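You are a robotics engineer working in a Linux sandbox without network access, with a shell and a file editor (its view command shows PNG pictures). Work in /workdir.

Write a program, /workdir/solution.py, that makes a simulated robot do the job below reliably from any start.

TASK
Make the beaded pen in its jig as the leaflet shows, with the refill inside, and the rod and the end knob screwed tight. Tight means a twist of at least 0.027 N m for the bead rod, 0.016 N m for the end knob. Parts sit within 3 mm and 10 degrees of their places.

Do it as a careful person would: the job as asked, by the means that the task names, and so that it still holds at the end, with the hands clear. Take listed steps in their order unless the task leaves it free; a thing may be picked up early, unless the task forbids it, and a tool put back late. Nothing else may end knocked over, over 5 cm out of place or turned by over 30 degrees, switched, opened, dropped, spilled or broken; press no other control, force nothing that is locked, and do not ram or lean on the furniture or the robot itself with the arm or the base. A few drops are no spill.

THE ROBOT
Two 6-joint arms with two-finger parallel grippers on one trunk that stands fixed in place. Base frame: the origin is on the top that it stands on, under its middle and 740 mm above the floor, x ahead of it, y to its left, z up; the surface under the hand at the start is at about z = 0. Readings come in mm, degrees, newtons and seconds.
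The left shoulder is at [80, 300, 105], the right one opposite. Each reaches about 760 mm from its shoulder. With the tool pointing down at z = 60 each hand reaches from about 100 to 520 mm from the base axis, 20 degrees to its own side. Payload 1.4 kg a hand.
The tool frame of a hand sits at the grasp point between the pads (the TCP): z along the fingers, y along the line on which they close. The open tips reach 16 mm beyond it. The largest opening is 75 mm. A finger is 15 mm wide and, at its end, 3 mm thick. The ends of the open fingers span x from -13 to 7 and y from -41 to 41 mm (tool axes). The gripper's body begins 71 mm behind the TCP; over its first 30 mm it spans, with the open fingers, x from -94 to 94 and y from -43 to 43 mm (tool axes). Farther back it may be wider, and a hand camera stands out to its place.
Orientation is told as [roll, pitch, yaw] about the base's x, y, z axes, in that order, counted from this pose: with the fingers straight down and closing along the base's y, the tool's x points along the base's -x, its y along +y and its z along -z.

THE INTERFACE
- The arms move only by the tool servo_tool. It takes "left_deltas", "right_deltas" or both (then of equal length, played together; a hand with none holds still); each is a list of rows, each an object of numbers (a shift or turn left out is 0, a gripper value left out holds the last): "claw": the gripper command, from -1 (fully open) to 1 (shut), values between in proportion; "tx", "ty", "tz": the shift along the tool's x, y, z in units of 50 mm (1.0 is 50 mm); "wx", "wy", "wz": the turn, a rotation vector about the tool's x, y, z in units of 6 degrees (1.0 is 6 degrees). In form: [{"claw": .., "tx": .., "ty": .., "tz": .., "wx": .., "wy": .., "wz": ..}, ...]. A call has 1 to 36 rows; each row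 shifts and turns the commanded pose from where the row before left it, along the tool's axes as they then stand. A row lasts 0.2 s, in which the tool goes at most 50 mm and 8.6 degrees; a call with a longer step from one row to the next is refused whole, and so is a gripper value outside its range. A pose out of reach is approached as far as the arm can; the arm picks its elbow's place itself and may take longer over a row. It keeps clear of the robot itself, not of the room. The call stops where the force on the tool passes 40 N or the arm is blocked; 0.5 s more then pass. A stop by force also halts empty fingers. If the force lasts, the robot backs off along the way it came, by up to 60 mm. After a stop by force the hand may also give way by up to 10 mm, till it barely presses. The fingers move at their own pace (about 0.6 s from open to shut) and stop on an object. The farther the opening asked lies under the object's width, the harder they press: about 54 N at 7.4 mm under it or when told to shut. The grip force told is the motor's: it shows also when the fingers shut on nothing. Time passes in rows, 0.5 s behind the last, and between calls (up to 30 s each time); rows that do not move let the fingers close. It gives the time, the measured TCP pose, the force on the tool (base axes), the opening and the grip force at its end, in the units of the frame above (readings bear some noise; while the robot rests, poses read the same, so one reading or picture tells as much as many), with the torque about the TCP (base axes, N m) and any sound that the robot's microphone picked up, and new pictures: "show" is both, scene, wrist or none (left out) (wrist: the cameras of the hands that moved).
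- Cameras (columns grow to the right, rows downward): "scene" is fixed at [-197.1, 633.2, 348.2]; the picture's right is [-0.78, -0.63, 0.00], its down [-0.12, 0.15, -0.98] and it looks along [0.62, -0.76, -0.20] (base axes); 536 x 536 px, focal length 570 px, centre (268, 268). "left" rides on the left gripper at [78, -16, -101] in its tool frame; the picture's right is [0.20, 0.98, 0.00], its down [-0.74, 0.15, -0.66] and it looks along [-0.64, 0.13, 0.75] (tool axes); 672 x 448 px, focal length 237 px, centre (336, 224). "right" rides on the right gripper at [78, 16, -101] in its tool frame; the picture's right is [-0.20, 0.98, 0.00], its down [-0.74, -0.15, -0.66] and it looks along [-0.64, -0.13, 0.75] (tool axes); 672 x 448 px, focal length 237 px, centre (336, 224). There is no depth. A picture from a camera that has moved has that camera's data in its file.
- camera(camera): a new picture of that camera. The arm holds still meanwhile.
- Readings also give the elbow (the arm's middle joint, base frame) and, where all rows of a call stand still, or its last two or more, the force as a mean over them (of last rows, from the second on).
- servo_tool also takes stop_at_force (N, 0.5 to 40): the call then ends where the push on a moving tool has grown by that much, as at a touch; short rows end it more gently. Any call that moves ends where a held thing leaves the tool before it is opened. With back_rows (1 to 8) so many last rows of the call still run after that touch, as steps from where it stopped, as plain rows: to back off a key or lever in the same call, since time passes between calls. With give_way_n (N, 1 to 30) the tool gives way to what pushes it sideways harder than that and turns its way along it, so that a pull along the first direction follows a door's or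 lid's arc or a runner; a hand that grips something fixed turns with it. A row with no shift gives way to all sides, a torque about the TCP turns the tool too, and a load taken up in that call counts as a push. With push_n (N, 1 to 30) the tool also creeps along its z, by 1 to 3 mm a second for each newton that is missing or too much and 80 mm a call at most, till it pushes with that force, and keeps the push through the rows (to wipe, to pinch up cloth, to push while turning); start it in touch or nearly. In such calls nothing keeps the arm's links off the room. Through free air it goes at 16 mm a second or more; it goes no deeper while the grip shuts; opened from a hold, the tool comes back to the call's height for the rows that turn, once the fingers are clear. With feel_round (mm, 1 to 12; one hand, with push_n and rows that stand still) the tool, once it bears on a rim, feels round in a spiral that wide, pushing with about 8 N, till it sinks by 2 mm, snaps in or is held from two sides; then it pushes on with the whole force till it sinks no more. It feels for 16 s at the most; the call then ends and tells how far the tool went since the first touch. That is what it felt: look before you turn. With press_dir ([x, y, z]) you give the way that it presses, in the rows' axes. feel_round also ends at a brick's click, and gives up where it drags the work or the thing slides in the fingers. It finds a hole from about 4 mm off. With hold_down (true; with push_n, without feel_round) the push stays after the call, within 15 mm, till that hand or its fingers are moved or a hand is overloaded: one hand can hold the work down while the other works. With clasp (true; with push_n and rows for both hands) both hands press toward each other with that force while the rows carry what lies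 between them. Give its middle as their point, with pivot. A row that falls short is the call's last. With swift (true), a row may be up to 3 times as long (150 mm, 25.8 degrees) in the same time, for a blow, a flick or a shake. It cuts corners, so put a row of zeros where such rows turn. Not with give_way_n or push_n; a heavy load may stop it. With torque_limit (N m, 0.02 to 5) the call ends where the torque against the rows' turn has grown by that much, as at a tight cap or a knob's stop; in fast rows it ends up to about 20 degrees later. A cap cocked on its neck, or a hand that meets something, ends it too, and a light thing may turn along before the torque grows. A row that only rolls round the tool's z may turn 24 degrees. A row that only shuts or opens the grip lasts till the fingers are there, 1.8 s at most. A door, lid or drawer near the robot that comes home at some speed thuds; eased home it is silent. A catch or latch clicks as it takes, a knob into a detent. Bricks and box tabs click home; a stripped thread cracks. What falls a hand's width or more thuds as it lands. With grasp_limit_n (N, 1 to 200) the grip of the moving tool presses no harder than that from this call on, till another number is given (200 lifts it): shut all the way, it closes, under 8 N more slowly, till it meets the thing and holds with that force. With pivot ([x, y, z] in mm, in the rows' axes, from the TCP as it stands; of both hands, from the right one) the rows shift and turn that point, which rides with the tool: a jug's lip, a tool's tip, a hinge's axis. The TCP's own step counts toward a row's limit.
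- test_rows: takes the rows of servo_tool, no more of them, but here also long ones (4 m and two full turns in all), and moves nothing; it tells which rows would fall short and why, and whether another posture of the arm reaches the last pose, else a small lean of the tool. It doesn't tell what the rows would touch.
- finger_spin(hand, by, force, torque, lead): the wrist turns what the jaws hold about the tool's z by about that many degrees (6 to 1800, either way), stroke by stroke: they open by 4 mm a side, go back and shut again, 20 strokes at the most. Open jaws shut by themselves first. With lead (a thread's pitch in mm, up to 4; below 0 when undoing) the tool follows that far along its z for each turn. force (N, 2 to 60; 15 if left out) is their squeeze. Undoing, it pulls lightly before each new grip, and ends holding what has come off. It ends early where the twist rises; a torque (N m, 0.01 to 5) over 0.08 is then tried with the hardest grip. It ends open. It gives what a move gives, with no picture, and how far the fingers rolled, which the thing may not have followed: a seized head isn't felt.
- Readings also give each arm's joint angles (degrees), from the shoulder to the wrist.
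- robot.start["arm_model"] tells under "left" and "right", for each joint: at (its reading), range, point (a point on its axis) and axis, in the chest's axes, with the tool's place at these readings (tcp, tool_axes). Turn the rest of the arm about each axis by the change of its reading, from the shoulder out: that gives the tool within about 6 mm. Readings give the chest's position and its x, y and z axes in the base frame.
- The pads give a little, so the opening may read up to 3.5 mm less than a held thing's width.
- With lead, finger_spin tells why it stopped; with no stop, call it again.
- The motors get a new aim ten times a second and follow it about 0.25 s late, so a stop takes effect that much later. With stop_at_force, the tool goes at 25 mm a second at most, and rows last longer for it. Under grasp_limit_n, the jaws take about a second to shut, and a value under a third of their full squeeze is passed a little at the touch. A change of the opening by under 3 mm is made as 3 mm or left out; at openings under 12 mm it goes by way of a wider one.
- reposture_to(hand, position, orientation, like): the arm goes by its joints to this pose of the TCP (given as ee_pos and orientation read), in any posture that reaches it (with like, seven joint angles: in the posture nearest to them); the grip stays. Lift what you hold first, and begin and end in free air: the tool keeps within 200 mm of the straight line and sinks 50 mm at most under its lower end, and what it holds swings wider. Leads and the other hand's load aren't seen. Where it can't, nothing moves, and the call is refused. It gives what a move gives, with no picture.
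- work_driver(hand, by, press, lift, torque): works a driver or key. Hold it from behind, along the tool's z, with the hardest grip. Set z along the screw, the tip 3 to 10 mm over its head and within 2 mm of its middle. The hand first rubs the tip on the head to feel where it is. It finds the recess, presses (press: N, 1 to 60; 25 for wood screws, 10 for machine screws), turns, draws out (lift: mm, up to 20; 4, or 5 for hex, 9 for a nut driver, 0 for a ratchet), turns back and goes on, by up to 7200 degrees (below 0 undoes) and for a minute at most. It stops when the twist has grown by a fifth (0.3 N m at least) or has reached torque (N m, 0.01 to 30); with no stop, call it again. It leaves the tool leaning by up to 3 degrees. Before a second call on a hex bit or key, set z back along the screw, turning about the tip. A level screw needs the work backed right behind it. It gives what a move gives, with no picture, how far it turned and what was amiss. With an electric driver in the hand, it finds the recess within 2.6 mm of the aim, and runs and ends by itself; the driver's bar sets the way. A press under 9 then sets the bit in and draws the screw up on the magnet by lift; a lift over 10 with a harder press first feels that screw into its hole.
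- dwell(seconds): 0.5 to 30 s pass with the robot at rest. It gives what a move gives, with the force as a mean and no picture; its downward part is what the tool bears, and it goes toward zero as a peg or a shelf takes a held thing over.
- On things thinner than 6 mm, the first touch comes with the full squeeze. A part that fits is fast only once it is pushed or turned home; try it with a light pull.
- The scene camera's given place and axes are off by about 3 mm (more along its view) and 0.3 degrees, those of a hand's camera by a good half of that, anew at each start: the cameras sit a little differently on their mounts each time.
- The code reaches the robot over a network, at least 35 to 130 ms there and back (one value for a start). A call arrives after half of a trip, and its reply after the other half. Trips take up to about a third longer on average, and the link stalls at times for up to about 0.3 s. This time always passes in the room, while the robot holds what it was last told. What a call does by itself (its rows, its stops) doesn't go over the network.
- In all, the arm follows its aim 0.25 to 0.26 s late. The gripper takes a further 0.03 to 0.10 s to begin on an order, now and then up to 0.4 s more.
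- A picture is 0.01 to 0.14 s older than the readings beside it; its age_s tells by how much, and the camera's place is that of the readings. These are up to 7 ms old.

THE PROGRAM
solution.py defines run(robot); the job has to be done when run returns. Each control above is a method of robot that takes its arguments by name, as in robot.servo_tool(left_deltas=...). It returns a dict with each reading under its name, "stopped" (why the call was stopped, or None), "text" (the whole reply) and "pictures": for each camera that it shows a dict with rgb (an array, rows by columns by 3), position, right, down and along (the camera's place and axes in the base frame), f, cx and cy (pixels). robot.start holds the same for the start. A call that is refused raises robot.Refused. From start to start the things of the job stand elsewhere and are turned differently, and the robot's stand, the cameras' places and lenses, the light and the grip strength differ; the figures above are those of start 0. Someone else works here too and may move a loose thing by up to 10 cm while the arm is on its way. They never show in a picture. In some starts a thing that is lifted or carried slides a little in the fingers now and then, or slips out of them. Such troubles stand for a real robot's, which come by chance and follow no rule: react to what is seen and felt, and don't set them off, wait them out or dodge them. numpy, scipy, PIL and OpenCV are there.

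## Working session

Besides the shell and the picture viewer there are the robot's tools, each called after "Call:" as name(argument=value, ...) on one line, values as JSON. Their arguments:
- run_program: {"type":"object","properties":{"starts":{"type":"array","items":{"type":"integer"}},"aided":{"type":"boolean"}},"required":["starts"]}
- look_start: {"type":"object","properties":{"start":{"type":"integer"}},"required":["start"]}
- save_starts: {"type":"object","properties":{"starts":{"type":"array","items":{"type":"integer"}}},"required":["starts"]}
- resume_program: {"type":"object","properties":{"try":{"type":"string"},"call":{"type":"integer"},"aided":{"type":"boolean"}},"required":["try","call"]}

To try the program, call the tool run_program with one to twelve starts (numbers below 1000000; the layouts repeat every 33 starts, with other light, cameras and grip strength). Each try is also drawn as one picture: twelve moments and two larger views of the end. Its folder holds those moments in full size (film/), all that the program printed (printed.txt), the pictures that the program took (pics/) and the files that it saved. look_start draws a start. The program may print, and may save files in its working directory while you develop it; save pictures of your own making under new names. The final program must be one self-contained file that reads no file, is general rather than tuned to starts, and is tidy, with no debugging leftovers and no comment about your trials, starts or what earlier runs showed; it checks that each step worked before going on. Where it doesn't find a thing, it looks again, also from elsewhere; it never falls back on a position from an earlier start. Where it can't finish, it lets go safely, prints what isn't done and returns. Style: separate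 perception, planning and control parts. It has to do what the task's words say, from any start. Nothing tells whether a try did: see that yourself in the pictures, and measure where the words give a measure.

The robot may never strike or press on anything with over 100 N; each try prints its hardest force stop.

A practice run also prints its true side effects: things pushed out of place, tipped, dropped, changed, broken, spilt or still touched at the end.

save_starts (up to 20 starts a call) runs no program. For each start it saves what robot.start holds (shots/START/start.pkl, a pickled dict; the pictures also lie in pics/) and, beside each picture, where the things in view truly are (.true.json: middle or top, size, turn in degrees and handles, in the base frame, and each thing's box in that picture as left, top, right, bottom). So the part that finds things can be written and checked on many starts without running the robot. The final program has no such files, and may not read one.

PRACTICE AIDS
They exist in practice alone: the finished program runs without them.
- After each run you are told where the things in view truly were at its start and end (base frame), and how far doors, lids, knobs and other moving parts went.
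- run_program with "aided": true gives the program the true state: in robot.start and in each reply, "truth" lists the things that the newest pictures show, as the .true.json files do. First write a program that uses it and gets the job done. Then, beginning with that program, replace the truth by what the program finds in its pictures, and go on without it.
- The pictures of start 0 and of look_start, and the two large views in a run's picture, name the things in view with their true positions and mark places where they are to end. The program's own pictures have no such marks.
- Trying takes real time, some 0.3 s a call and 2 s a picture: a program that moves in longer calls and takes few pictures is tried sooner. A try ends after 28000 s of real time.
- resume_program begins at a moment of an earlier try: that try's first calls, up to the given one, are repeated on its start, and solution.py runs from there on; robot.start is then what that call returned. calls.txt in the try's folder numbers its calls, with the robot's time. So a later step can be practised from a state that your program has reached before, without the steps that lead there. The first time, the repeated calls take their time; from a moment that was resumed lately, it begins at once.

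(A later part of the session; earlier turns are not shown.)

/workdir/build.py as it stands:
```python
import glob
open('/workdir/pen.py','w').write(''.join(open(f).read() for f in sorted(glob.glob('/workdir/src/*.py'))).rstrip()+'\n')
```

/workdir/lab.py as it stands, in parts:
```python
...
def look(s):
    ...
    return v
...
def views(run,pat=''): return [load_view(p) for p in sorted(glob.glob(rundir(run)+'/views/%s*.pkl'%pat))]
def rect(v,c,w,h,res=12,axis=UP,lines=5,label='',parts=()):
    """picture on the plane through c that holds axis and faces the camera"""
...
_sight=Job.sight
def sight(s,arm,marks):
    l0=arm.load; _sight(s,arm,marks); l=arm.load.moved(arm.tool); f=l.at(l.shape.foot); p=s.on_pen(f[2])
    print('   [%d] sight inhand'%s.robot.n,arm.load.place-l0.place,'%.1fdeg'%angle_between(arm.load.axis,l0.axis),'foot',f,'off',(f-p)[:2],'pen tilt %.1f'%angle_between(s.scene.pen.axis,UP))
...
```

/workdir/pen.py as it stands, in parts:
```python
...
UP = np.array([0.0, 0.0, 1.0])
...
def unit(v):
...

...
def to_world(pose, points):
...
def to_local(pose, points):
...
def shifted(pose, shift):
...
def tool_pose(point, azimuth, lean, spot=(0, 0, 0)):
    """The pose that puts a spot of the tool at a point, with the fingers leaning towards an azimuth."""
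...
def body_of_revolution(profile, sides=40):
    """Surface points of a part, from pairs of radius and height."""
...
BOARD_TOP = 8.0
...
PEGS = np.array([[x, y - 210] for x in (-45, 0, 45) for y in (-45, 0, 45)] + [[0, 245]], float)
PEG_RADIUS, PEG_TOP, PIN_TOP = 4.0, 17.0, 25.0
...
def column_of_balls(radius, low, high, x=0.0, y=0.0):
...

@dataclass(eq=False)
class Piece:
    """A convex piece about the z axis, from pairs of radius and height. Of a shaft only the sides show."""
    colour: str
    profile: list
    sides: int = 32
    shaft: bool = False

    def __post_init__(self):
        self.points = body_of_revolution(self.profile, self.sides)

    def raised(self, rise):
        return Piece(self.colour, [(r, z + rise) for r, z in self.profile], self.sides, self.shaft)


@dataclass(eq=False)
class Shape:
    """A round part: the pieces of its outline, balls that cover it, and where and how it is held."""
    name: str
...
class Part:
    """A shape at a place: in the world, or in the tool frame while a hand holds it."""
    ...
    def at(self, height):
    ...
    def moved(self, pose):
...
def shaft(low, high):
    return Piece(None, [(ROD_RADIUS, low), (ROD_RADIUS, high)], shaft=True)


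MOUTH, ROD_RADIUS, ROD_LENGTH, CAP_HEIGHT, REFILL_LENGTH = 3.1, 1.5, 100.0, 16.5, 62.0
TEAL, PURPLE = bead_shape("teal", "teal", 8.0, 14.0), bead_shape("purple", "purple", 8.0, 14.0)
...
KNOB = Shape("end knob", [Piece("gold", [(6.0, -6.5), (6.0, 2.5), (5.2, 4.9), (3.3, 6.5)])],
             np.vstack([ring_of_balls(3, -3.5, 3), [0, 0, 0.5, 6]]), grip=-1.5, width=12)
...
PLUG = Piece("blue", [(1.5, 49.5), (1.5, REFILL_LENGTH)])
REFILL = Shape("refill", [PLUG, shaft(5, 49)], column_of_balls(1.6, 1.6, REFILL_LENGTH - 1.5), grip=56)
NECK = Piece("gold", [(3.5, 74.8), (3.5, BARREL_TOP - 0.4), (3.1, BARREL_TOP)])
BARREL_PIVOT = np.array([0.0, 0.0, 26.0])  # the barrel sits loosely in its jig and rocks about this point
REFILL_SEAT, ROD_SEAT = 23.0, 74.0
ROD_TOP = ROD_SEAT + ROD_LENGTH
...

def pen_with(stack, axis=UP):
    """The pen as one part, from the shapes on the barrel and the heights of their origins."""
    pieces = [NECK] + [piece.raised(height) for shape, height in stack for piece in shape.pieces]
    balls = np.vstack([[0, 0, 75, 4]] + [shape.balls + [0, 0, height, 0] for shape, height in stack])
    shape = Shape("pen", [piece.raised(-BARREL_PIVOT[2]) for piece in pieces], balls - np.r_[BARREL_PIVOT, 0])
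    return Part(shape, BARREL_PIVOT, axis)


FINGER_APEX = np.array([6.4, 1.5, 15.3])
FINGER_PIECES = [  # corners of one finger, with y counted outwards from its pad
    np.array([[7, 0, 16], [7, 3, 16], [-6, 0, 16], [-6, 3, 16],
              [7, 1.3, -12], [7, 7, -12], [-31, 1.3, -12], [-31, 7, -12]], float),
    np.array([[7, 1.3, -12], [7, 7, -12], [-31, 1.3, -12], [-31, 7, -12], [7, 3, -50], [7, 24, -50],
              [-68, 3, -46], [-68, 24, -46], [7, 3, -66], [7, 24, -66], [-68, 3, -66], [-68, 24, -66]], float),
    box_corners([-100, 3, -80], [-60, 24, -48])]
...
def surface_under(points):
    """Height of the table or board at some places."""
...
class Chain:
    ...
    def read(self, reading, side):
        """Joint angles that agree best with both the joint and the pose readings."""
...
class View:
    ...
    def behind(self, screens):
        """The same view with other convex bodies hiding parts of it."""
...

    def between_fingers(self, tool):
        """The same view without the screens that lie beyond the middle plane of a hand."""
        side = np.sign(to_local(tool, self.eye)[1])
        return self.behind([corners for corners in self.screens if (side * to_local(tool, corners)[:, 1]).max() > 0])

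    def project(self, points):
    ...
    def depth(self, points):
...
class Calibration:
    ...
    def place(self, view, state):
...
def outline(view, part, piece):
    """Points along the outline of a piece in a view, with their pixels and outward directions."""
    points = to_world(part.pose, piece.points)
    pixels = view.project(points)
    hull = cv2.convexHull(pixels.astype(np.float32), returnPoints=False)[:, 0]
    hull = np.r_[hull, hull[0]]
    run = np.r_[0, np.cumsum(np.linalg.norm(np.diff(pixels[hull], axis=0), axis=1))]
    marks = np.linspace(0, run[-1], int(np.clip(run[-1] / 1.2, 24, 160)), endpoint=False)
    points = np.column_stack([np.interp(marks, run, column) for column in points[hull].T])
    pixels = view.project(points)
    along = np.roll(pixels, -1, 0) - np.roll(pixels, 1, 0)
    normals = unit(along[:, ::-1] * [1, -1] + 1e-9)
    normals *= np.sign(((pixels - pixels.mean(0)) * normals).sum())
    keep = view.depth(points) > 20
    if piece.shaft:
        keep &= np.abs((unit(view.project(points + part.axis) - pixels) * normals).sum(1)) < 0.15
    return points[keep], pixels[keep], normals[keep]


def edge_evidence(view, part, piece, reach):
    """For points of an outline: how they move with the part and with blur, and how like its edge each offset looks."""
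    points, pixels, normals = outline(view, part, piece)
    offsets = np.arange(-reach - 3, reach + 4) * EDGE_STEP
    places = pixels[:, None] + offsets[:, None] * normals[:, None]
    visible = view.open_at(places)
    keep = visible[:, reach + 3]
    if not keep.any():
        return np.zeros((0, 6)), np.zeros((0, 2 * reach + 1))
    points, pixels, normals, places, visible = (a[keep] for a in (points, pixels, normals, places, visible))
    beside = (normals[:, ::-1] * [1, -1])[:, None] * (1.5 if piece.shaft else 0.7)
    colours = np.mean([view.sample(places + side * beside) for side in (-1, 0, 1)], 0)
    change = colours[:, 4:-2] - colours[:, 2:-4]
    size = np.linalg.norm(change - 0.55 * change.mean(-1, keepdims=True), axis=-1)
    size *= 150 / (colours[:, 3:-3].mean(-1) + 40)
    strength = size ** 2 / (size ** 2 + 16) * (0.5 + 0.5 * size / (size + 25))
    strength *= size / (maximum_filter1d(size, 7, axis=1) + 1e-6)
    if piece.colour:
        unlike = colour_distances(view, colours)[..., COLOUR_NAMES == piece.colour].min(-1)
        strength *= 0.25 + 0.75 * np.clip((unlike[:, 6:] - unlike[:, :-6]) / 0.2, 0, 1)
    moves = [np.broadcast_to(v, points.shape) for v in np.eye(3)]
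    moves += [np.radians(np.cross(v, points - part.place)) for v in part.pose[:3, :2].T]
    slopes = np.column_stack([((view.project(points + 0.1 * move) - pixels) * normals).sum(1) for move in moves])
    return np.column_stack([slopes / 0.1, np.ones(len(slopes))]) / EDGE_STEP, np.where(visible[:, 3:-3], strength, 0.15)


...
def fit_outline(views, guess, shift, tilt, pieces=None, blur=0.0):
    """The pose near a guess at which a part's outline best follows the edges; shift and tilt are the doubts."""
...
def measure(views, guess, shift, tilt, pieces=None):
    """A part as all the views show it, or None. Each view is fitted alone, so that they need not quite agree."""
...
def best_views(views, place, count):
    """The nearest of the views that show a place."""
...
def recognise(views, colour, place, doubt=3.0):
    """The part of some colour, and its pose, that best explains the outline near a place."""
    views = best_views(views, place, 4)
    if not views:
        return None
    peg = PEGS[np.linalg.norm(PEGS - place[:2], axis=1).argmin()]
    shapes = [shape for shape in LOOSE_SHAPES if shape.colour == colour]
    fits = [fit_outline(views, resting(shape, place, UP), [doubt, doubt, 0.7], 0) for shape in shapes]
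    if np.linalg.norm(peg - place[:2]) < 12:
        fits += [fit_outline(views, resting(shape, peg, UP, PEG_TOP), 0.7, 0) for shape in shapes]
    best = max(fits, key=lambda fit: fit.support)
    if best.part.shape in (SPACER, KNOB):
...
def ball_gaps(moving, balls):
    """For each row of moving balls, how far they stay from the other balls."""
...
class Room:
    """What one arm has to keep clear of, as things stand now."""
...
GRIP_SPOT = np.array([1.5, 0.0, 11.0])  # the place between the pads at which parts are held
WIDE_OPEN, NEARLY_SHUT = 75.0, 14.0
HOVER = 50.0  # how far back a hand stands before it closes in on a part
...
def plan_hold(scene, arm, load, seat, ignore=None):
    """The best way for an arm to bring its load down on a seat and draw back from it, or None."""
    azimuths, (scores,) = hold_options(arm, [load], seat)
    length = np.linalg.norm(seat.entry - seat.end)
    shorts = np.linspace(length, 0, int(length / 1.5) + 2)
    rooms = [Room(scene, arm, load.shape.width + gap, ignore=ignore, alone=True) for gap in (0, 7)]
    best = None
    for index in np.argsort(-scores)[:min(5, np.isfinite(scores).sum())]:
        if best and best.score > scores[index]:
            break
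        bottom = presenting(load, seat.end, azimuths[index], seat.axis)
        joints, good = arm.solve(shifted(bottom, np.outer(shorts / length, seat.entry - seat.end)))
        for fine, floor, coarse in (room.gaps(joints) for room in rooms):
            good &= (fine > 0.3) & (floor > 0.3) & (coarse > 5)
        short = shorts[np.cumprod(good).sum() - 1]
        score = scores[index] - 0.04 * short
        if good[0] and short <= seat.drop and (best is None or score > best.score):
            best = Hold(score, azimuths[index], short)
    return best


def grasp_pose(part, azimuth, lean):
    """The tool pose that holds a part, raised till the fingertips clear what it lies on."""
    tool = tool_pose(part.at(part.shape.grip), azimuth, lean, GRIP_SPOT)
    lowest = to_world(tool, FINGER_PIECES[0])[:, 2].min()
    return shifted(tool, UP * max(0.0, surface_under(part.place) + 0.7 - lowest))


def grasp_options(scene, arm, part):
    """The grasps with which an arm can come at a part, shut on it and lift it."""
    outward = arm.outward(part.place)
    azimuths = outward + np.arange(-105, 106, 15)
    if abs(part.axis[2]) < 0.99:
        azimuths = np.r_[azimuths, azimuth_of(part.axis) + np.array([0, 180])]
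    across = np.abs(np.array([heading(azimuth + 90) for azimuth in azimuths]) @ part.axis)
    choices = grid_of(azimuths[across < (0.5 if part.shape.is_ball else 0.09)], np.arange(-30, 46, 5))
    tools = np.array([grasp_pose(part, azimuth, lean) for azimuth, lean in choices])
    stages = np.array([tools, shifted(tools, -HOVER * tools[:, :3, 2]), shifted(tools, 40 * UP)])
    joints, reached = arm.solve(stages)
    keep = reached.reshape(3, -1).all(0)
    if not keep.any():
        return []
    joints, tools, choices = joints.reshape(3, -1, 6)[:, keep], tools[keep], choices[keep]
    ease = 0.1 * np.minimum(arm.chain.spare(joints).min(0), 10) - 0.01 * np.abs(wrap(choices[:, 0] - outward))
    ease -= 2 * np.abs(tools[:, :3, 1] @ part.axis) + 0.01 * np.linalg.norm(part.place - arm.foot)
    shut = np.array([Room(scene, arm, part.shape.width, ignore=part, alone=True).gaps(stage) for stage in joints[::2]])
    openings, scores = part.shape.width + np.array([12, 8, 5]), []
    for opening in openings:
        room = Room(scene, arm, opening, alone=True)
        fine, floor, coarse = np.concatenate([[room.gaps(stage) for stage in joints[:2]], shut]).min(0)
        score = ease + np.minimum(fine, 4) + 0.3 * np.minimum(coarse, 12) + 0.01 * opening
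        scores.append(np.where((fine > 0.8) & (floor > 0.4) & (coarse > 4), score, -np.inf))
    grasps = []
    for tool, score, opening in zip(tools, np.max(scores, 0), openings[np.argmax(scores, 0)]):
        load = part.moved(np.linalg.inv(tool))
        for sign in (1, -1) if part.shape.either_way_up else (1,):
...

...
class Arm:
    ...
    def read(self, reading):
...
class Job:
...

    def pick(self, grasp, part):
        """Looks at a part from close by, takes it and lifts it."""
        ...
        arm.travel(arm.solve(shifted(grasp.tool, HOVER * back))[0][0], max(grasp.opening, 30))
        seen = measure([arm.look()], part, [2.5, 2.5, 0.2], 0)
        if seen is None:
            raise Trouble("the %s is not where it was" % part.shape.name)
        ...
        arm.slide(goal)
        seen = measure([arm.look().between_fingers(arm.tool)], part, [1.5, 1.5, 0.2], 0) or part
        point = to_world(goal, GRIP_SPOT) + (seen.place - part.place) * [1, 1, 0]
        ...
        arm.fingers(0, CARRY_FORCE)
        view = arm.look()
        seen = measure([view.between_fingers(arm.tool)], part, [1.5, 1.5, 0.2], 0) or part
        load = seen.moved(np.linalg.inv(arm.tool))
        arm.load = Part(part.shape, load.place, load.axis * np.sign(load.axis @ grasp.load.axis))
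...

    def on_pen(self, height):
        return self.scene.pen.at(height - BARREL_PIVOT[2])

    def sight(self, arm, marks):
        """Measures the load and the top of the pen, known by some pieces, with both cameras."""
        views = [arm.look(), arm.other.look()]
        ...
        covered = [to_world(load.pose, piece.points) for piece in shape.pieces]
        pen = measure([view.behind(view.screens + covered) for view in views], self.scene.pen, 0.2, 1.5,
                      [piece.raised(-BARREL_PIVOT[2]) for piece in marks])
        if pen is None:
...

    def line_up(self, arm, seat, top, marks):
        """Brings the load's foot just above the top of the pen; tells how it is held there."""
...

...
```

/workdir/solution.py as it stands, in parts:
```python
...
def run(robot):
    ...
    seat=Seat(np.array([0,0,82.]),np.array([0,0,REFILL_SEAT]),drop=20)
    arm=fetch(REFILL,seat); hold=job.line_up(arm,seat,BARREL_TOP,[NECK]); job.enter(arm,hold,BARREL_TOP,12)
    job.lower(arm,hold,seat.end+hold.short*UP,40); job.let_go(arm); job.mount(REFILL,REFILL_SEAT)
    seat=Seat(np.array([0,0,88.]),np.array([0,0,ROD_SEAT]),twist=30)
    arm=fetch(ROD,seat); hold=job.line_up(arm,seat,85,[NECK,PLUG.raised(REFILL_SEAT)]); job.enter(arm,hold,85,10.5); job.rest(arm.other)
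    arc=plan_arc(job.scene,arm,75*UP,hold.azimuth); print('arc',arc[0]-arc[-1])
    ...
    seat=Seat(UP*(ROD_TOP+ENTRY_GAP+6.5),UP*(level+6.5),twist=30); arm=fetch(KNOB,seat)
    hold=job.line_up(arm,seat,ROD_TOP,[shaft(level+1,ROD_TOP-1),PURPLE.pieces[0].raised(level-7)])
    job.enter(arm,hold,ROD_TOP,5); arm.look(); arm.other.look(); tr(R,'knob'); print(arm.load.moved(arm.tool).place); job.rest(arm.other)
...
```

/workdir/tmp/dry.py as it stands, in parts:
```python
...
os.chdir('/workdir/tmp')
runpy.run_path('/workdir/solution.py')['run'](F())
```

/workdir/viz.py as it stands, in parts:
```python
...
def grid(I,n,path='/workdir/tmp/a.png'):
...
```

Call:
run_program(starts=[3], aided=true)

```text
start 3: the program crashed; ended at 320 s after 187 calls; force stops 0; side effects: pen spacer is still touched; picture: runs/022_start3/film.png
truly, at the start (base frame, mm): ink refill middle [289.0, 155.0, 39.0], turned -90.0 degrees; teal bead middle [387.0, -246.0, 7.0], turned 90.0 degrees; pink bead middle [188.0, 22.0, 10.0], turned 12.0 degrees; yellow bead middle [375.0, -306.0, 7.0], turned -126.0 degrees; bead rod middle [290.0, 200.0, 58.0], turned -90.0 degrees; end knob middle [358.0, 138.0, 7.0], turned -141.0 degrees; white bead middle [335.0, -255.0, 24.0], turned -90.0 degrees; orange bead middle [290.0, -210.0, 24.0], turned -90.0 degrees; leaflet middle [551.0, 105.0, 133.0], turned -102.0 degrees; pen barrel middle [290.0, 0.0, 44.0], turned -90.0 degrees
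truly, at the end (base frame, mm): teal bead middle [290.0, 0.0, 97.0], turned 134.0 degrees; spacer bead middle [261.0, -169.0, 11.0], turned -97.0 degrees; pink bead middle [188.0, 22.0, 10.0], turned 12.0 degrees; spacer bead middle [261.0, -246.0, 11.0], turned -91.0 degrees; yellow bead middle [375.0, -306.0, 7.0], turned -126.0 degrees; spacer bead middle [291.0, 1.0, 188.0], turned -14.0 degrees; purple bead middle [176.0, -130.0, 7.0], turned 48.0 degrees; bead rod middle [290.0, 0.0, 124.0], turned -127.0 degrees; end knob middle [358.0, 138.0, 7.0], turned -141.0 degrees; pen barrel middle [290.0, 0.0, 44.0], turned -94.0 degrees; orange bead middle [290.0, -210.0, 24.0], turned -90.0 degrees; leaflet middle [551.0, 105.0, 133.0], turned -102.0 degrees; white bead middle [335.0, -255.0, 24.0], turned -90.0 degrees
.1 [24.91 -0.49 61.35]
   [49] sight inhand [-1.5   0.4   1.39] 2.0deg foot [ 3.24  0.38 91.03] off [2.53 0.5 ] pen tilt 0.6
   settle x3 [-0.06  0.31  0.24]
   [55] sight inhand [ 0.18  0.03 -0.16] 0.2deg foot [ 0.8  -0.15 80.45] off [0.31 0.05] pen tilt 0.6
bead rod left 8.1 lean 25 open 15
   settle x1 [0.26 0.27 0.36]
   grip 2.3 8.9 [20.26 -0.11 51.38]
   [76] sight inhand [1.06 0.   1.77] 0.5deg foot [ 1.5   0.84 96.26] off [1.26 0.98] pen tilt 0.2
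   settle x3 [0.61 0.06 0.09]
   [82] sight inhand [ 0.03  0.05 -0.07] 0.1deg foot [-0.6  -0.26 86.73] off [-1.04 -0.08] pen tilt 0.4
   settle x1 [-0.1   0.18 -0.72]
   [85] sight inhand [ 0.06  0.   -0.04] 0.0deg foot [ 0.52 -0.22 87.15] off [ 0.14 -0.13] pen tilt 0.3
arc 120.0
   TRUE bead rod [  0   1 124] y0 t1 | pen barrel [ 0  0 44] y-93 t1
   TRUE bead rod [  0   0 124] y-106 t0 | pen barrel [ 0  0 44] y-96 t0
   TRUE bead rod [  0   0 124] y-130 t0 | pen barrel [ 0  0 44] y-96 t0
   TRUE bead rod [  0   0 124] y-130 t0 | pen barrel [ 0  0 44] y-96 t0
teal bead right 7.5 lean 25 open 28
   settle x0 [-0.63  0.02  0.4 ]
   grip 14.8 12.5 [ 2.71  0.17 10.38]
   [154] sight inhand [-0.16 -0.18  0.22] 0.0deg foot [ -2.04   1.96 186.93] off [-1.95  2.14] pen tilt 0.1
   settle x3 [-0.34  0.14  0.15]
   [160] sight inhand [ 0.08 -0.05  0.04] 0.0deg foot [  0.82  -1.33 176.54] off [ 0.85 -1.42] pen tilt 0.0
   settle x2 [ 0.19 -0.3  -0.83]
   [164] sight inhand [-0.13 -0.03  0.18] 0.0deg foot [ -0.36   0.03 177.22] off [-0.41 -0.33] pen tilt 0.1
   seen [ 0.03 -0.23 96.97] 97.5
   TRUE teal bead [ 0  0 97] y134 t0
spacer bead right 8.2 lean 25 open 24
   settle x1 [-0.23 -0.07  0.02]
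   grip 10.6 11.0 [ 3.82  0.19 14.79]
Traceback (most recent call last):
  File "solution.py", line 22, in run
    hold=job.line_up(arm,seat,ROD_TOP,[shaft(max(level+1,140),ROD_TOP-1)])
  File "/workdir/pen.py", line 1619, in line_up
    self.sight(arm, marks)
    ~~~~~~~~~~^^^^^^^^^^^^
  File "/workdir/lab.py", line 90, in sight
    l0=arm.load; _sight(s,arm,marks); l=arm.load.moved(arm.tool); f=l.at(l.shape.foot); p=s.on_pen(f[2])
                 ~~~~~~^^^^^^^^^^^^^
  File "/workdir/pen.py", line 1603, in sight
    raise Trouble("the top of the pen does not show")
pen.Trouble: the top of the pen does not show
```

```bash
cd /workdir && cat > tmp/sv.py <<'E'
import sys; sys.path.insert(0,'/workdir')
from lab import *
from viz import grid
def held(v):
    if v.load: return v.load.moved(v.tool),v.tool
    if v.other[2]: return v.other[2].moved(v.other[0]),v.other[0]
    return None,None
def show(run,ns,w=16,h=26,res=9,cols=6,fit=True):
    I=[]
    for n in ns:
        v=views(run,'%03d'%int(n))[0]; part,tool=held(v)
        u=v.between_fingers(tool); f=fit_outline([u],part,2.0,0 if part.shape.is_ball else 3,blur=.25)
        top=v.pen.shape.points[:,2].max(); marks=[shaft(114,147)] if top>100 else v.pen.shape.pieces[:2]
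        g=fit_outline([v.behind(v.screens+[to_world(f.part.pose,p.points) for p in part.shape.pieces])],v.pen,.2,1.5,marks,blur=.25)
        print(n,v.side,'screws',v.screws,'jump',v.jump[:3],'sup %.2f pts %d'%(f.support,f.points),f.change,'| pen %.2f %d'%(g.support,g.points),g.change is not None and g.change[3:])
        I.append(rect(u,part.at(part.shape.foot-6),w,h,res,parts=[f.part if fit else part,Part(Shape('m',marks),g.part.place,g.part.axis)],label=str(n)))
    grid(I,cols)
if __name__=='__main__': show(sys.argv[1],sys.argv[2:])
E
python3 tmp/sv.py 022 48 49 54 55 75 76 153 154 163 164 186 187
```

```text
48 left screws 4 jump [ 0.57  0.29 -0.09] sup 0.55 pts 108 [-0.03  0.16 -0.55 -0.6  -0.43] | pen 0.71 31 [-0.66 -0.55]
49 right screws 3 jump [ 0.7   0.76 -0.46] sup 0.40 pts 135 [ 1.9   0.62 -0.08 -0.69 -1.54] | pen 0.66 44 [2.24 0.39]
54 left screws 4 jump [ 0.26  0.09 -0.21] sup 0.58 pts 105 [-0.03  0.11 -0.12 -0.16 -0.37] | pen 0.71 23 [-0.25 -0.7 ]
55 right screws 3 jump [ 0.07 -0.06 -0.04] sup 0.40 pts 130 [ 0.07  1.16  0.38 -0.56 -0.12] | pen 0.71 42 [ 0.33 -0.07]
75 left screws 4 jump [-0.4  -0.49 -0.43] sup 0.58 pts 145 [ 1.23 -1.01 -3.47 -0.35 -0.94] | pen 0.51 63 [-0.68 -0.81]
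76 right screws 4 jump [ 0.69 -0.06 -0.06] sup 0.64 pts 134 [ 1.1   1.36 -2.44 -2.88  3.72] | pen 0.46 83 [ 1.27 -1.78]
153 right screws 4 jump [-0.82  0.9   0.6 ] sup 0.77 pts 56 [ 1.29  1.24 -1.12 -0.    0.  ] | pen 0.55 68 [-0.73  0.5 ]
154 left screws 1 jump [-0.57 -0.98 -0.35] sup 0.75 pts 40 [ 0.43  0.15 -0.01 -0.    0.  ] | pen 0.43 76 [ 1.05 -0.31]
163 right screws 4 jump [ 0.08 -0.1   0.  ] sup 0.78 pts 56 [ 0.92  1.05 -0.91 -0.    0.  ] | pen 0.50 67 [-0.93  0.84]
164 left screws 1 jump [ 0.   -0.    0.01] sup 0.74 pts 39 [ 0.29  0.11 -0.01  0.   -0.  ] | pen 0.42 76 [0.92 0.02]
186 right screws 4 jump [-0.23  0.56  0.26] sup 0.75 pts 41 [ 0.23  0.18 -2.03 -2.84  2.66] | pen 0.49 66 [-0.61  0.81]
187 left screws 2 jump [-0.87  0.08 -0.24] sup 0.71 pts 33 [ 0.9  -0.01 -1.9   0.19 -0.27] | pen 0.29 77 [0.67 0.71]
```

View /workdir/tmp/a.png

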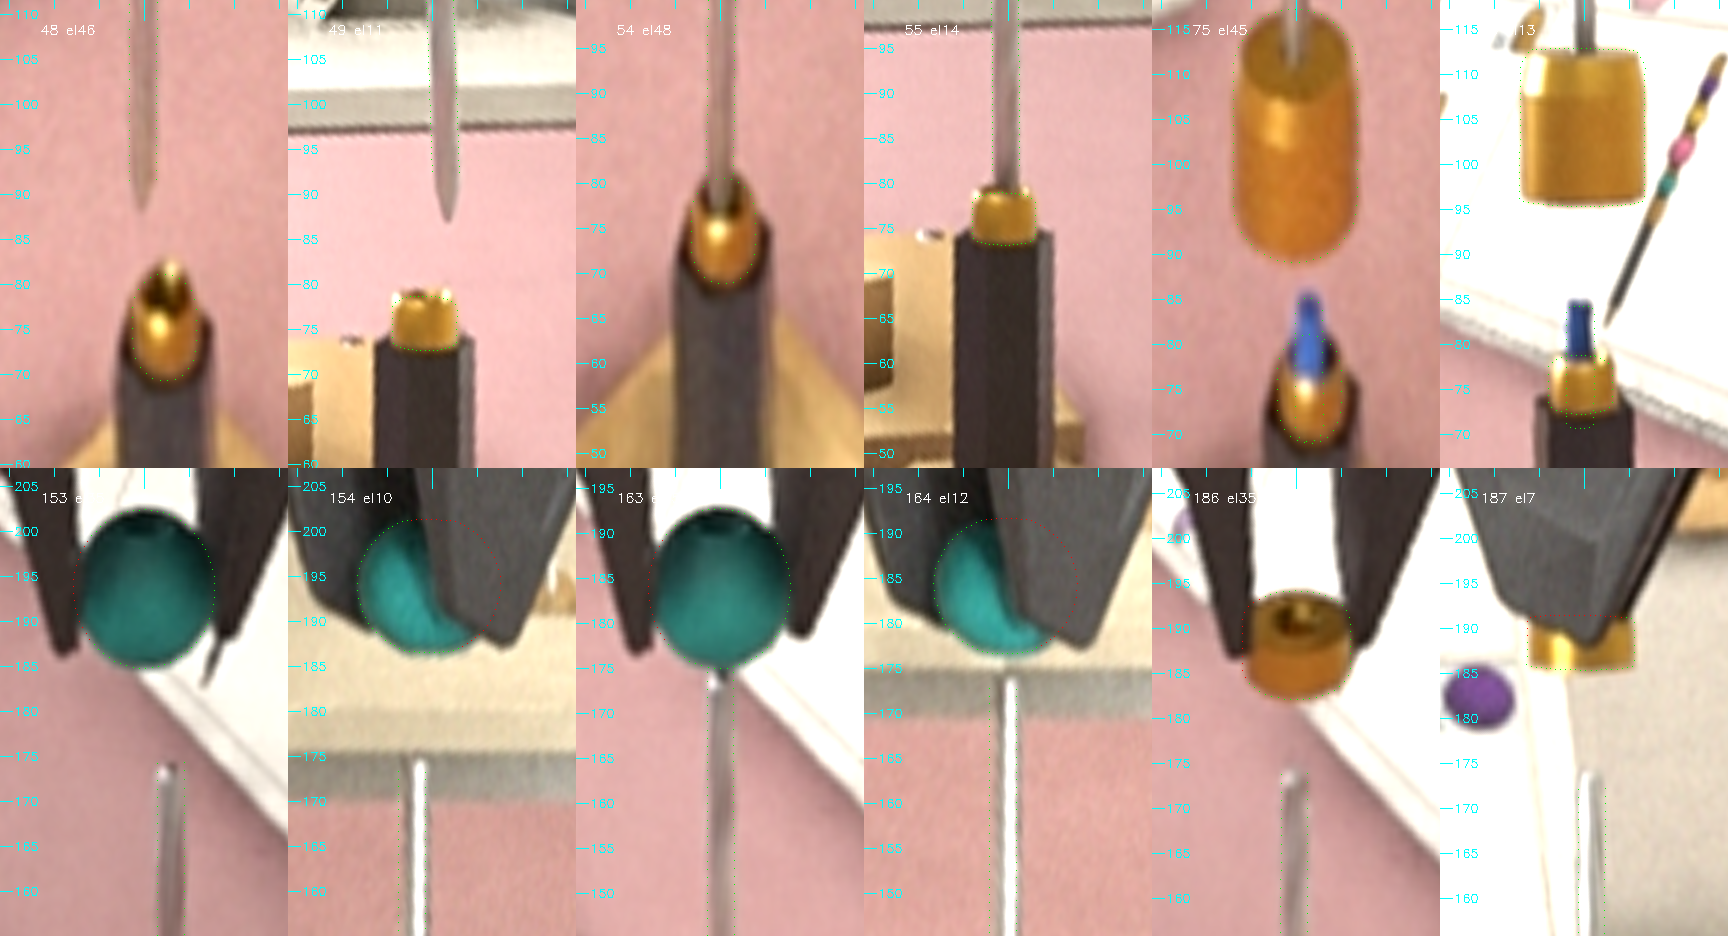

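```bash
cd /workdir && ls runs/022_start3/views | tail -8 | tr '\n' ' '; python3 - <<'E'
import sys; sys.path.insert(0,'/workdir'); sys.path.insert(0,'/workdir/tmp')
from sv import *
V=views('022')[-5:-1]; I=[]
part=Part(SPACER,np.array([-33,-214.5,10.5]))
for v in V[:3]:
    u=v.between_fingers(v.tool); f=fit_outline([u],part,[1.5,1.5,.2],0,blur=.25); print(v.n,v.screws,v.jump,f.support,f.points,f.part.place,to_local(v.tool,f.part.place),v.project(f.part.place))
    I.append(rect(u,part.place,16,14,14,parts=[f.part]))
v=V[3]; part,tool=held(v); u=v.between_fingers(v.tool)
for t in (0,3,10):
    f=fit_outline([u],part,2,t,blur=.25); print(f.support,f.change,to_local(v.tool,f.part.place),v.project(f.part.place))
I.append(rect(u,part.place,16,14,14,parts=[f.part]))
grid(I,4)
E
```

```text
164_l.pkl 167_l.pkl 171_r.pkl 174_r.pkl 178_r.pkl 181_r.pkl 186_r.pkl 187_l.pkl 174 4 [-0.25 -0.87 -0.54  0.05  0.27 -0.01] 0.48553953 44 [ -32.47 -214.69   10.51] [ 4.01 -0.1  66.73] [334.7  151.65]
178 3 [-0.4   0.29  0.08  0.11 -0.01 -0.  ] 0.36503828 54 [ -32.32 -214.65   10.51] [ 3.65 -0.19 16.85] [334.45 188.89]
181 3 [ 0.18 -0.09  0.14  0.06 -0.01 -0.03] 0.24680366 39 [ -32.36 -214.47   10.51] [ 3.47  0.26 15.48] [335.28 190.31]
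0.6528423 [ 1.03  0.92 -2.74 -0.    0.  ] [ 3.77 -0.08 17.84] [334.6  187.76]
0.7461849 [ 0.23  0.18 -2.03 -2.84  2.66] [ 4.43  0.12 16.75] [334.7  187.76]
0.76600033 [-0.37 -0.35 -1.52 -4.73  4.21] [ 4.93  0.27 15.95] [334.78 187.75]
```

View /workdir/tmp/a.png

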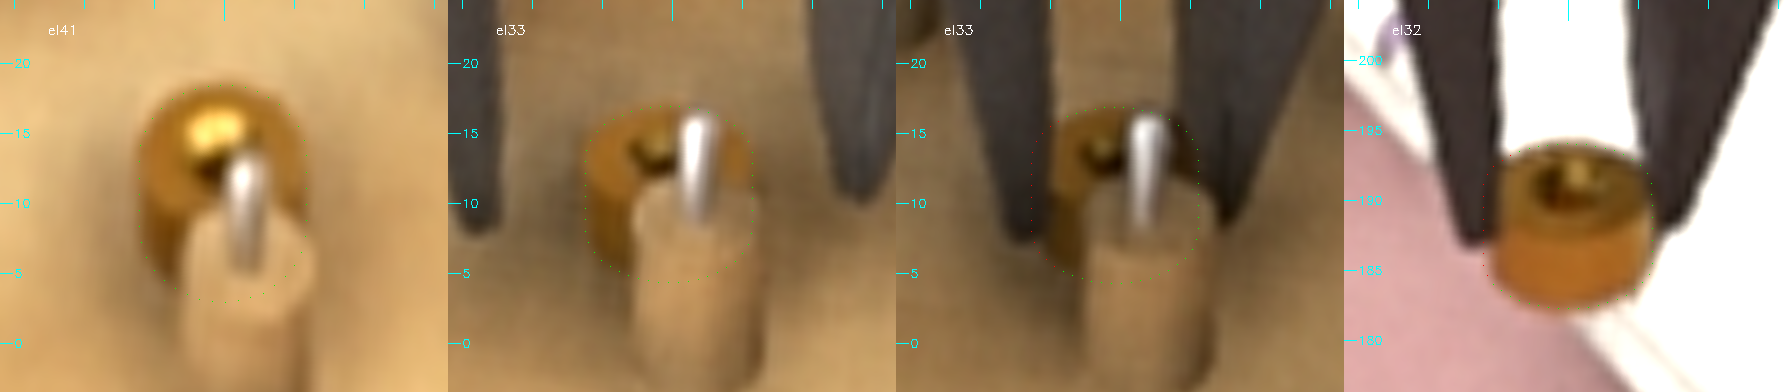

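```bash
cd /workdir && cat > tmp/ed.py <<'E'
def sub(path, old, new, count=1):
    path='/workdir/src/'+path if not path.startswith('/') else path
    import glob
    path=glob.glob(path+'*')[0]
    s=open(path).read(); assert s.count(old)>=1,(path,old); open(path,'w').write(s.replace(old,new,count))
def cut(path, start, end, new):
    import glob
    path=glob.glob('/workdir/src/'+path+'*')[0]
    s=open(path).read(); a=s.index(start); b=s.index(end,a) if end else len(s); open(path,'w').write(s[:a]+new+s[b:])
E
python3 - <<'E'
import sys; sys.path.insert(0,'/workdir/tmp')
from ed import *
cut('20','@dataclass(eq=False)\nclass Piece','@dataclass(eq=False)\nclass Shape','''@dataclass(eq=False)
class Piece:
    """A convex piece about the z axis, from pairs of radius and height.

    Its outline shows as far as it slopes towards the axis by no more than `ends`: 1 for all of it.
    """
    colour: str
    profile: list
    ends: float = 1.0

    def __post_init__(self):
        self.points = body_of_revolution(self.profile, 32)

    def raised(self, rise, ends=1.0):
        return Piece(self.colour, [(r, z + rise) for r, z in self.profile], min(ends, self.ends))


''')
sub('20','(ROD_RADIUS, high)], shaft=True)','(ROD_RADIUS, high)], ends=0.15)')
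sub('20','''REFILL = Shape("refill", [PLUG, shaft(5, 49)], column_of_balls(1.6, 1.6, REFILL_LENGTH - 1.5), grip=56)''',
'''REFILL = Shape("refill", [PLUG, Piece(None, [(0.4, 0.0), (1.5, 4.0), (1.5, 49.0)], ends=0.15)],
               column_of_balls(1.6, 1.6, REFILL_LENGTH - 1.5), grip=56)''')
cut('20','def pen_with','FINGER_APEX = np','''def pen_with(stack, axis=UP):
    """The pen as one part, from the shapes on the barrel and the heights of their origins."""
    pieces = [NECK] + [PLUG.raised(REFILL_SEAT, 0.15)] * len(stack)
    if len(stack) > 1:
        pieces = [shape.pieces[0].raised(height, 0.6) for shape, height in stack[1:]]
        level = pieces[-1].points[:, 2].max()
        pieces += [shaft(level + 1, ROD_TOP - 1)] * (stack[-1][0] is not KNOB)
    balls = np.vstack([[0, 0, 75, 4]] + [shape.balls + [0, 0, height, 0] for shape, height in stack])
    shape = Shape("pen", [piece.raised(-BARREL_PIVOT[2]) for piece in pieces], balls - np.r_[BARREL_PIVOT, 0])
    return Part(shape, BARREL_PIVOT, axis)


''')
sub('20','''@dataclass(eq=False)
class Piece''','''PEG_BODIES = [body_of_revolution(profile, 8) + np.r_[peg, 0] for peg in PEGS
              for profile in ([(PEG_RADIUS, BOARD_TOP), (PEG_RADIUS, PEG_TOP)], [(1, PEG_TOP), (1, PIN_TOP)])]


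@dataclass(eq=False)
class Piece''')
sub('40','''    keep = view.depth(points) > 20
    if piece.shaft:
        keep &= np.abs((unit(view.project(points + part.axis) - pixels) * normals).sum(1)) < 0.15
''','''    lengthwise = unit(view.project(points + part.axis) - pixels + 1e-9)
    keep = (view.depth(points) > 20) & (np.abs((lengthwise * normals).sum(1)) <= piece.ends + 1e-6)
''')
sub('40','(1.5 if piece.shaft else 0.7)','(1.5 if piece.ends < 0.3 else 0.7)')
sub('40','''    views = best_views(views, place, 4)
''','''    views = [view.up_to(place, PEG_BODIES) for view in best_views(views, place, 4)]
''')
sub('30','''    def between_fingers(self''','''    def up_to(self, place, bodies):
        """The same view with those bodies as further screens that stand between the camera and a place."""
        sight = unit((place - self.eye)[:2])
        return self.behind(self.screens + [body for body in bodies if -70 < (body.mean(0) - place)[:2] @ sight < -4])

    def between_fingers(self''')
cut('55','def grasp_pose','def grasp_options','''def grasp_pose(part, azimuth, lean):
    """The tool pose that holds a part: as deep between the pads as what it lies on allows."""
    for share in np.linspace(0, 1, 8):
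        tool = tool_pose(part.at(part.shape.grip), azimuth, lean, GRIP_SPOT + share * TO_FINGERTIP)
        clearance = to_world(tool, FINGER_PIECES[0])[:, 2].min() - surface_under(part.place) + TIP_ROUNDING
        if clearance > 0:
            break
    return shifted(tool, UP * max(0.0, -clearance))


''')
sub('55','WIDE_OPEN, NEARLY','''TO_FINGERTIP = np.array([2.5, 0.0, 3.5])  # how far from there a flat part may be held
TIP_ROUNDING = 0.6  # the fingers' corners are round, so they stop short of the model's by this much
WIDE_OPEN, NEARLY''')
sub('55','(floor > 0.3)','(floor > 0)')
sub('55','(floor > 0.4)','(floor > -TIP_ROUNDING - 0.1)')
sub('55','''    shut = np.array(''','''    sights = unit((tools @ arm.calibration.mount)[:, :3, 3] - part.at(part.shape.grip))
    sights = np.pad(part.at(part.shape.grip) + sights[:, None] * np.arange(10, 60, 4)[:, None], ((0, 0), (0, 0), (0, 1)))
    ease += 0.4 * np.minimum(ball_gaps(sights, Room(scene, arm, 0, ignore=part).things), 4)
    shut = np.array(''')
sub('70','''        seen = measure([arm.look()], part, [2.5, 2.5, 0.2], 0)
''','''        seen = self.check_place(arm, part, 2.5)
''')
sub('70','measure([arm.look().between_fingers(arm.tool)], part, [1.5, 1.5, 0.2], 0) or part','self.check_place(arm, part, 1.5) or part')
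sub('70','''        view = arm.look()
        seen = measure([view.between_fingers(arm.tool)], part, [1.5, 1.5, 0.2], 0) or part
''','''        seen = self.check_place(arm, part, 1.5) or part
''')
sub('70','''    def pick(self''','''    def check_place(self, arm, part, doubt):
        """Where an arm's camera now shows a part that stands about, or None."""
        view = arm.look().between_fingers(arm.tool).up_to(part.place, PEG_BODIES)
        return measure([view], part, [doubt, doubt, 0.2], 0)

    def pick(self''')
sub('70','def sight(self, arm, marks):\n        """Measures the load and the top of the pen, known by some pieces, with both cameras."""','def sight(self, arm):\n        """Measures the load and the pen with both cameras."""')
sub('70','''self.scene.pen, 0.2, 1.5,
                      [piece.raised(-BARREL_PIVOT[2]) for piece in marks])''','''pen_with(self.stack, self.scene.pen.axis),
                      [0.8, 0.8, 0.5], 1.5)''')
sub('70','seat, top, marks)','seat, top)'); sub('70','self.sight(arm, marks)','self.sight(arm)')
sub('70','''        return self.scene.pen.at(height - BARREL_PIVOT[2])''','''        return self.scene.pen.at(height - BARREL_PIVOT[2]) * [1, 1, 0] + height * UP''')
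sub('/workdir/lab.py','def sight(s,arm,marks):\n    l0=arm.load; _sight(s,arm,marks)','def sight(s,arm):\n    l0=arm.load; _sight(s,arm)')
import re
s=open('/workdir/solution.py').read()
s=s.replace(",[NECK])",")").replace(",[NECK,PLUG.raised(REFILL_SEAT)])",")").replace(",[shaft(max(level+1,140),ROD_TOP-1)])",")").replace(",[shaft(level+1,ROD_TOP-1),PURPLE.pieces[0].raised(level-7)])",")")
open('/workdir/solution.py','w').write(s)
s=open('/workdir/tmp/sv.py').read().replace("top=v.pen.shape.points[:,2].max(); marks=[shaft(114,147)] if top>100 else v.pen.shape.pieces[:2]","marks=v.pen.shape.pieces").replace("v.pen,.2,1.5","v.pen,[.8,.8,.5],1.5")
open('/workdir/tmp/sv.py','w').write(s)
E
python3 build.py; python3 -c "import lab"
```

```text
(no output)
```

Call:
run_program(starts=[3], aided=true)

```text
start 3: the program crashed; ended at 262 s after 152 calls; force stops 0; side effects: none; picture: runs/023_start3/film.png
truly, at the start (base frame, mm): ink refill middle [289.0, 155.0, 39.0], turned -90.0 degrees; teal bead middle [387.0, -246.0, 7.0], turned 90.0 degrees; pink bead middle [188.0, 22.0, 10.0], turned 12.0 degrees; yellow bead middle [375.0, -306.0, 7.0], turned -126.0 degrees; bead rod middle [290.0, 200.0, 58.0], turned -90.0 degrees; end knob middle [358.0, 138.0, 7.0], turned -141.0 degrees; white bead middle [335.0, -255.0, 24.0], turned -90.0 degrees; orange bead middle [290.0, -210.0, 24.0], turned -90.0 degrees; leaflet middle [551.0, 105.0, 133.0], turned -102.0 degrees; pen barrel middle [290.0, 0.0, 44.0], turned -90.0 degrees
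truly, at the end (base frame, mm): teal bead middle [430.0, -283.0, 7.0], turned 89.0 degrees; pink bead middle [188.0, 22.0, 10.0], turned 12.0 degrees; yellow bead middle [375.0, -306.0, 7.0], turned -126.0 degrees; purple bead middle [176.0, -130.0, 7.0], turned 48.0 degrees; bead rod middle [290.0, 0.0, 124.0], turned -131.0 degrees; end knob middle [358.0, 138.0, 7.0], turned -141.0 degrees; white bead middle [335.0, -255.0, 24.0], turned -90.0 degrees; orange bead middle [290.0, -210.0, 24.0], turned -90.0 degrees; pen barrel middle [290.0, 0.0, 44.0], turned -96.0 degrees; leaflet middle [551.0, 105.0, 133.0], turned -102.0 degrees
refill left 9.2 lean 25 open 15
   settle x0 [ 0.44 -0.24  0.07]
   grip 2.3 8.1 [24.09  0.05 61.09]
   [48] sight inhand [-1.68  0.11  0.69] 0.9deg foot [ 4.02 -0.73 91.16] off [ 3.74 -0.66] pen tilt 0.2
   settle x3 [0.03 0.3  0.98]
   [54] sight inhand [ 2.38 -0.63 -4.  ] 0.3deg foot [-2.81  2.06 83.06] off [-3.05  2.37] pen tilt 0.4
   settle x4 [ 0.2   0.29 -0.03]
   [60] sight inhand [-2.65  0.53  2.59] 0.2deg foot [ 2.63 -3.12 80.3 ] off [ 2.07 -2.78] pen tilt 0.7
   settle x1 [-0.25  0.07 -0.52]
   [63] sight inhand [-0.01 -0.01  0.03] 0.1deg foot [ 1.37 -0.32 82.15] off [ 1.27 -0.14] pen tilt 0.4
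   settle x4 [-0.02 -0.02  0.32]
bead rod left 9.7 lean 25 open 15
   settle x2 [-0.09 -0.34 -0.99]
   grip 2.3 10.0 [20.47  0.14 52.15]
   [89] sight inhand [-0.23  0.09 -0.43] 0.9deg foot [-0.07  0.05 98.55] off [-0.29  0.71] pen tilt 0.6
   settle x3 [ 0.5  -0.16 -0.2 ]
   [95] sight inhand [ 0.08 -0.06  0.13] 1.1deg foot [-0.35 -0.39 87.5 ] off [-0.72 -0.03] pen tilt 0.4
arc 120.0
   TRUE bead rod [ -1   0 124] y-25 t1 | pen barrel [ 0  0 44] y-94 t1
   TRUE bead rod [  0   0 124] y-110 t0 | pen barrel [ 0  0 44] y-96 t0
   TRUE bead rod [  0   0 124] y-131 t0 | pen barrel [ 0  0 44] y-96 t0
   TRUE bead rod [  0   0 124] y-131 t0 | pen barrel [ 0  0 44] y-96 t0
teal bead right 9.1 lean 25 open 28
Traceback (most recent call last):
  File "solution.py", line 21, in run
    arm=fetch(shape,seat)
  File "solution.py", line 7, in fetch
    arm=job.pick(g,part); print('   grip',arm.opening,arm.reading[arm.side+'_grip_force'],arm.load.place); return arm
  File "/workdir/pen.py", line 1596, in pick
    raise Trouble("the %s is not where it was" % part.shape.name)
pen.Trouble: the teal bead is not where it was
```

```bash
cd /workdir && python3 tmp/sv.py 023 47 48 53 54 59 60 62 63 && python3 - <<'E'
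import sys; sys.path.insert(0,'/workdir'); sys.path.insert(0,'/workdir/tmp')
from sv import *
I=[]
for n in (47,48,53,54,59,60):
    v=views('023','%03d'%n)[0]; part,tool=held(v); u=v.between_fingers(tool); f=fit_outline([u],part,2.0,3,blur=.25)
    I.append(rect(u,part.at(26),14,42,10,parts=[f.part],label=str(n)))
grid(I,6)
E
```

```text
47 left screws 4 jump [ 0.45 -0.24 -0.43] sup 0.49 pts 109 [ 0.14 -0.36  0.29 -0.1   0.5 ] | pen 0.67 31 [-0.45 -0.48]
48 right screws 4 jump [0.89 1.66 0.41] sup 0.47 pts 97 [ 1.37  0.25  0.27 -0.35 -0.35] | pen 0.64 26 [1.09 0.42]
53 left screws 4 jump [-0.14 -0.1  -0.15] sup 0.49 pts 107 [ 0.08 -0.19  0.36 -0.05  0.21] | pen 0.72 25 [ 0.04 -0.24]
54 right screws 5 jump [-0.3   0.24 -0.19] sup 0.46 pts 89 [-3.03  0.27 -0.17 -0.25 -0.03] | pen 0.70 25 [0.3  0.15]
59 left screws 4 jump [-0.02 -0.02  0.03] sup 0.50 pts 110 [ 0.52 -0.5   0.19 -0.1  -0.15] | pen 0.70 27 [0.01 0.11]
60 right screws 4 jump [-0.   -0.02 -0.01] sup 0.45 pts 88 [ 2.74  0.31  0.28 -0.45 -0.14] | pen 0.65 26 [0.43 0.41]
62 left screws 4 jump [0.45 0.27 0.15] sup 0.51 pts 106 [ 0.   -0.02 -0.03 -0.1  -0.08] | pen 0.69 30 [-0.12 -0.4 ]
63 right screws 5 jump [-0.04  0.01 -0.  ] sup 0.46 pts 92 [ 0.05  0.6   0.16 -0.61 -0.02] | pen 0.66 26 [ 0.22 -0.31]
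```

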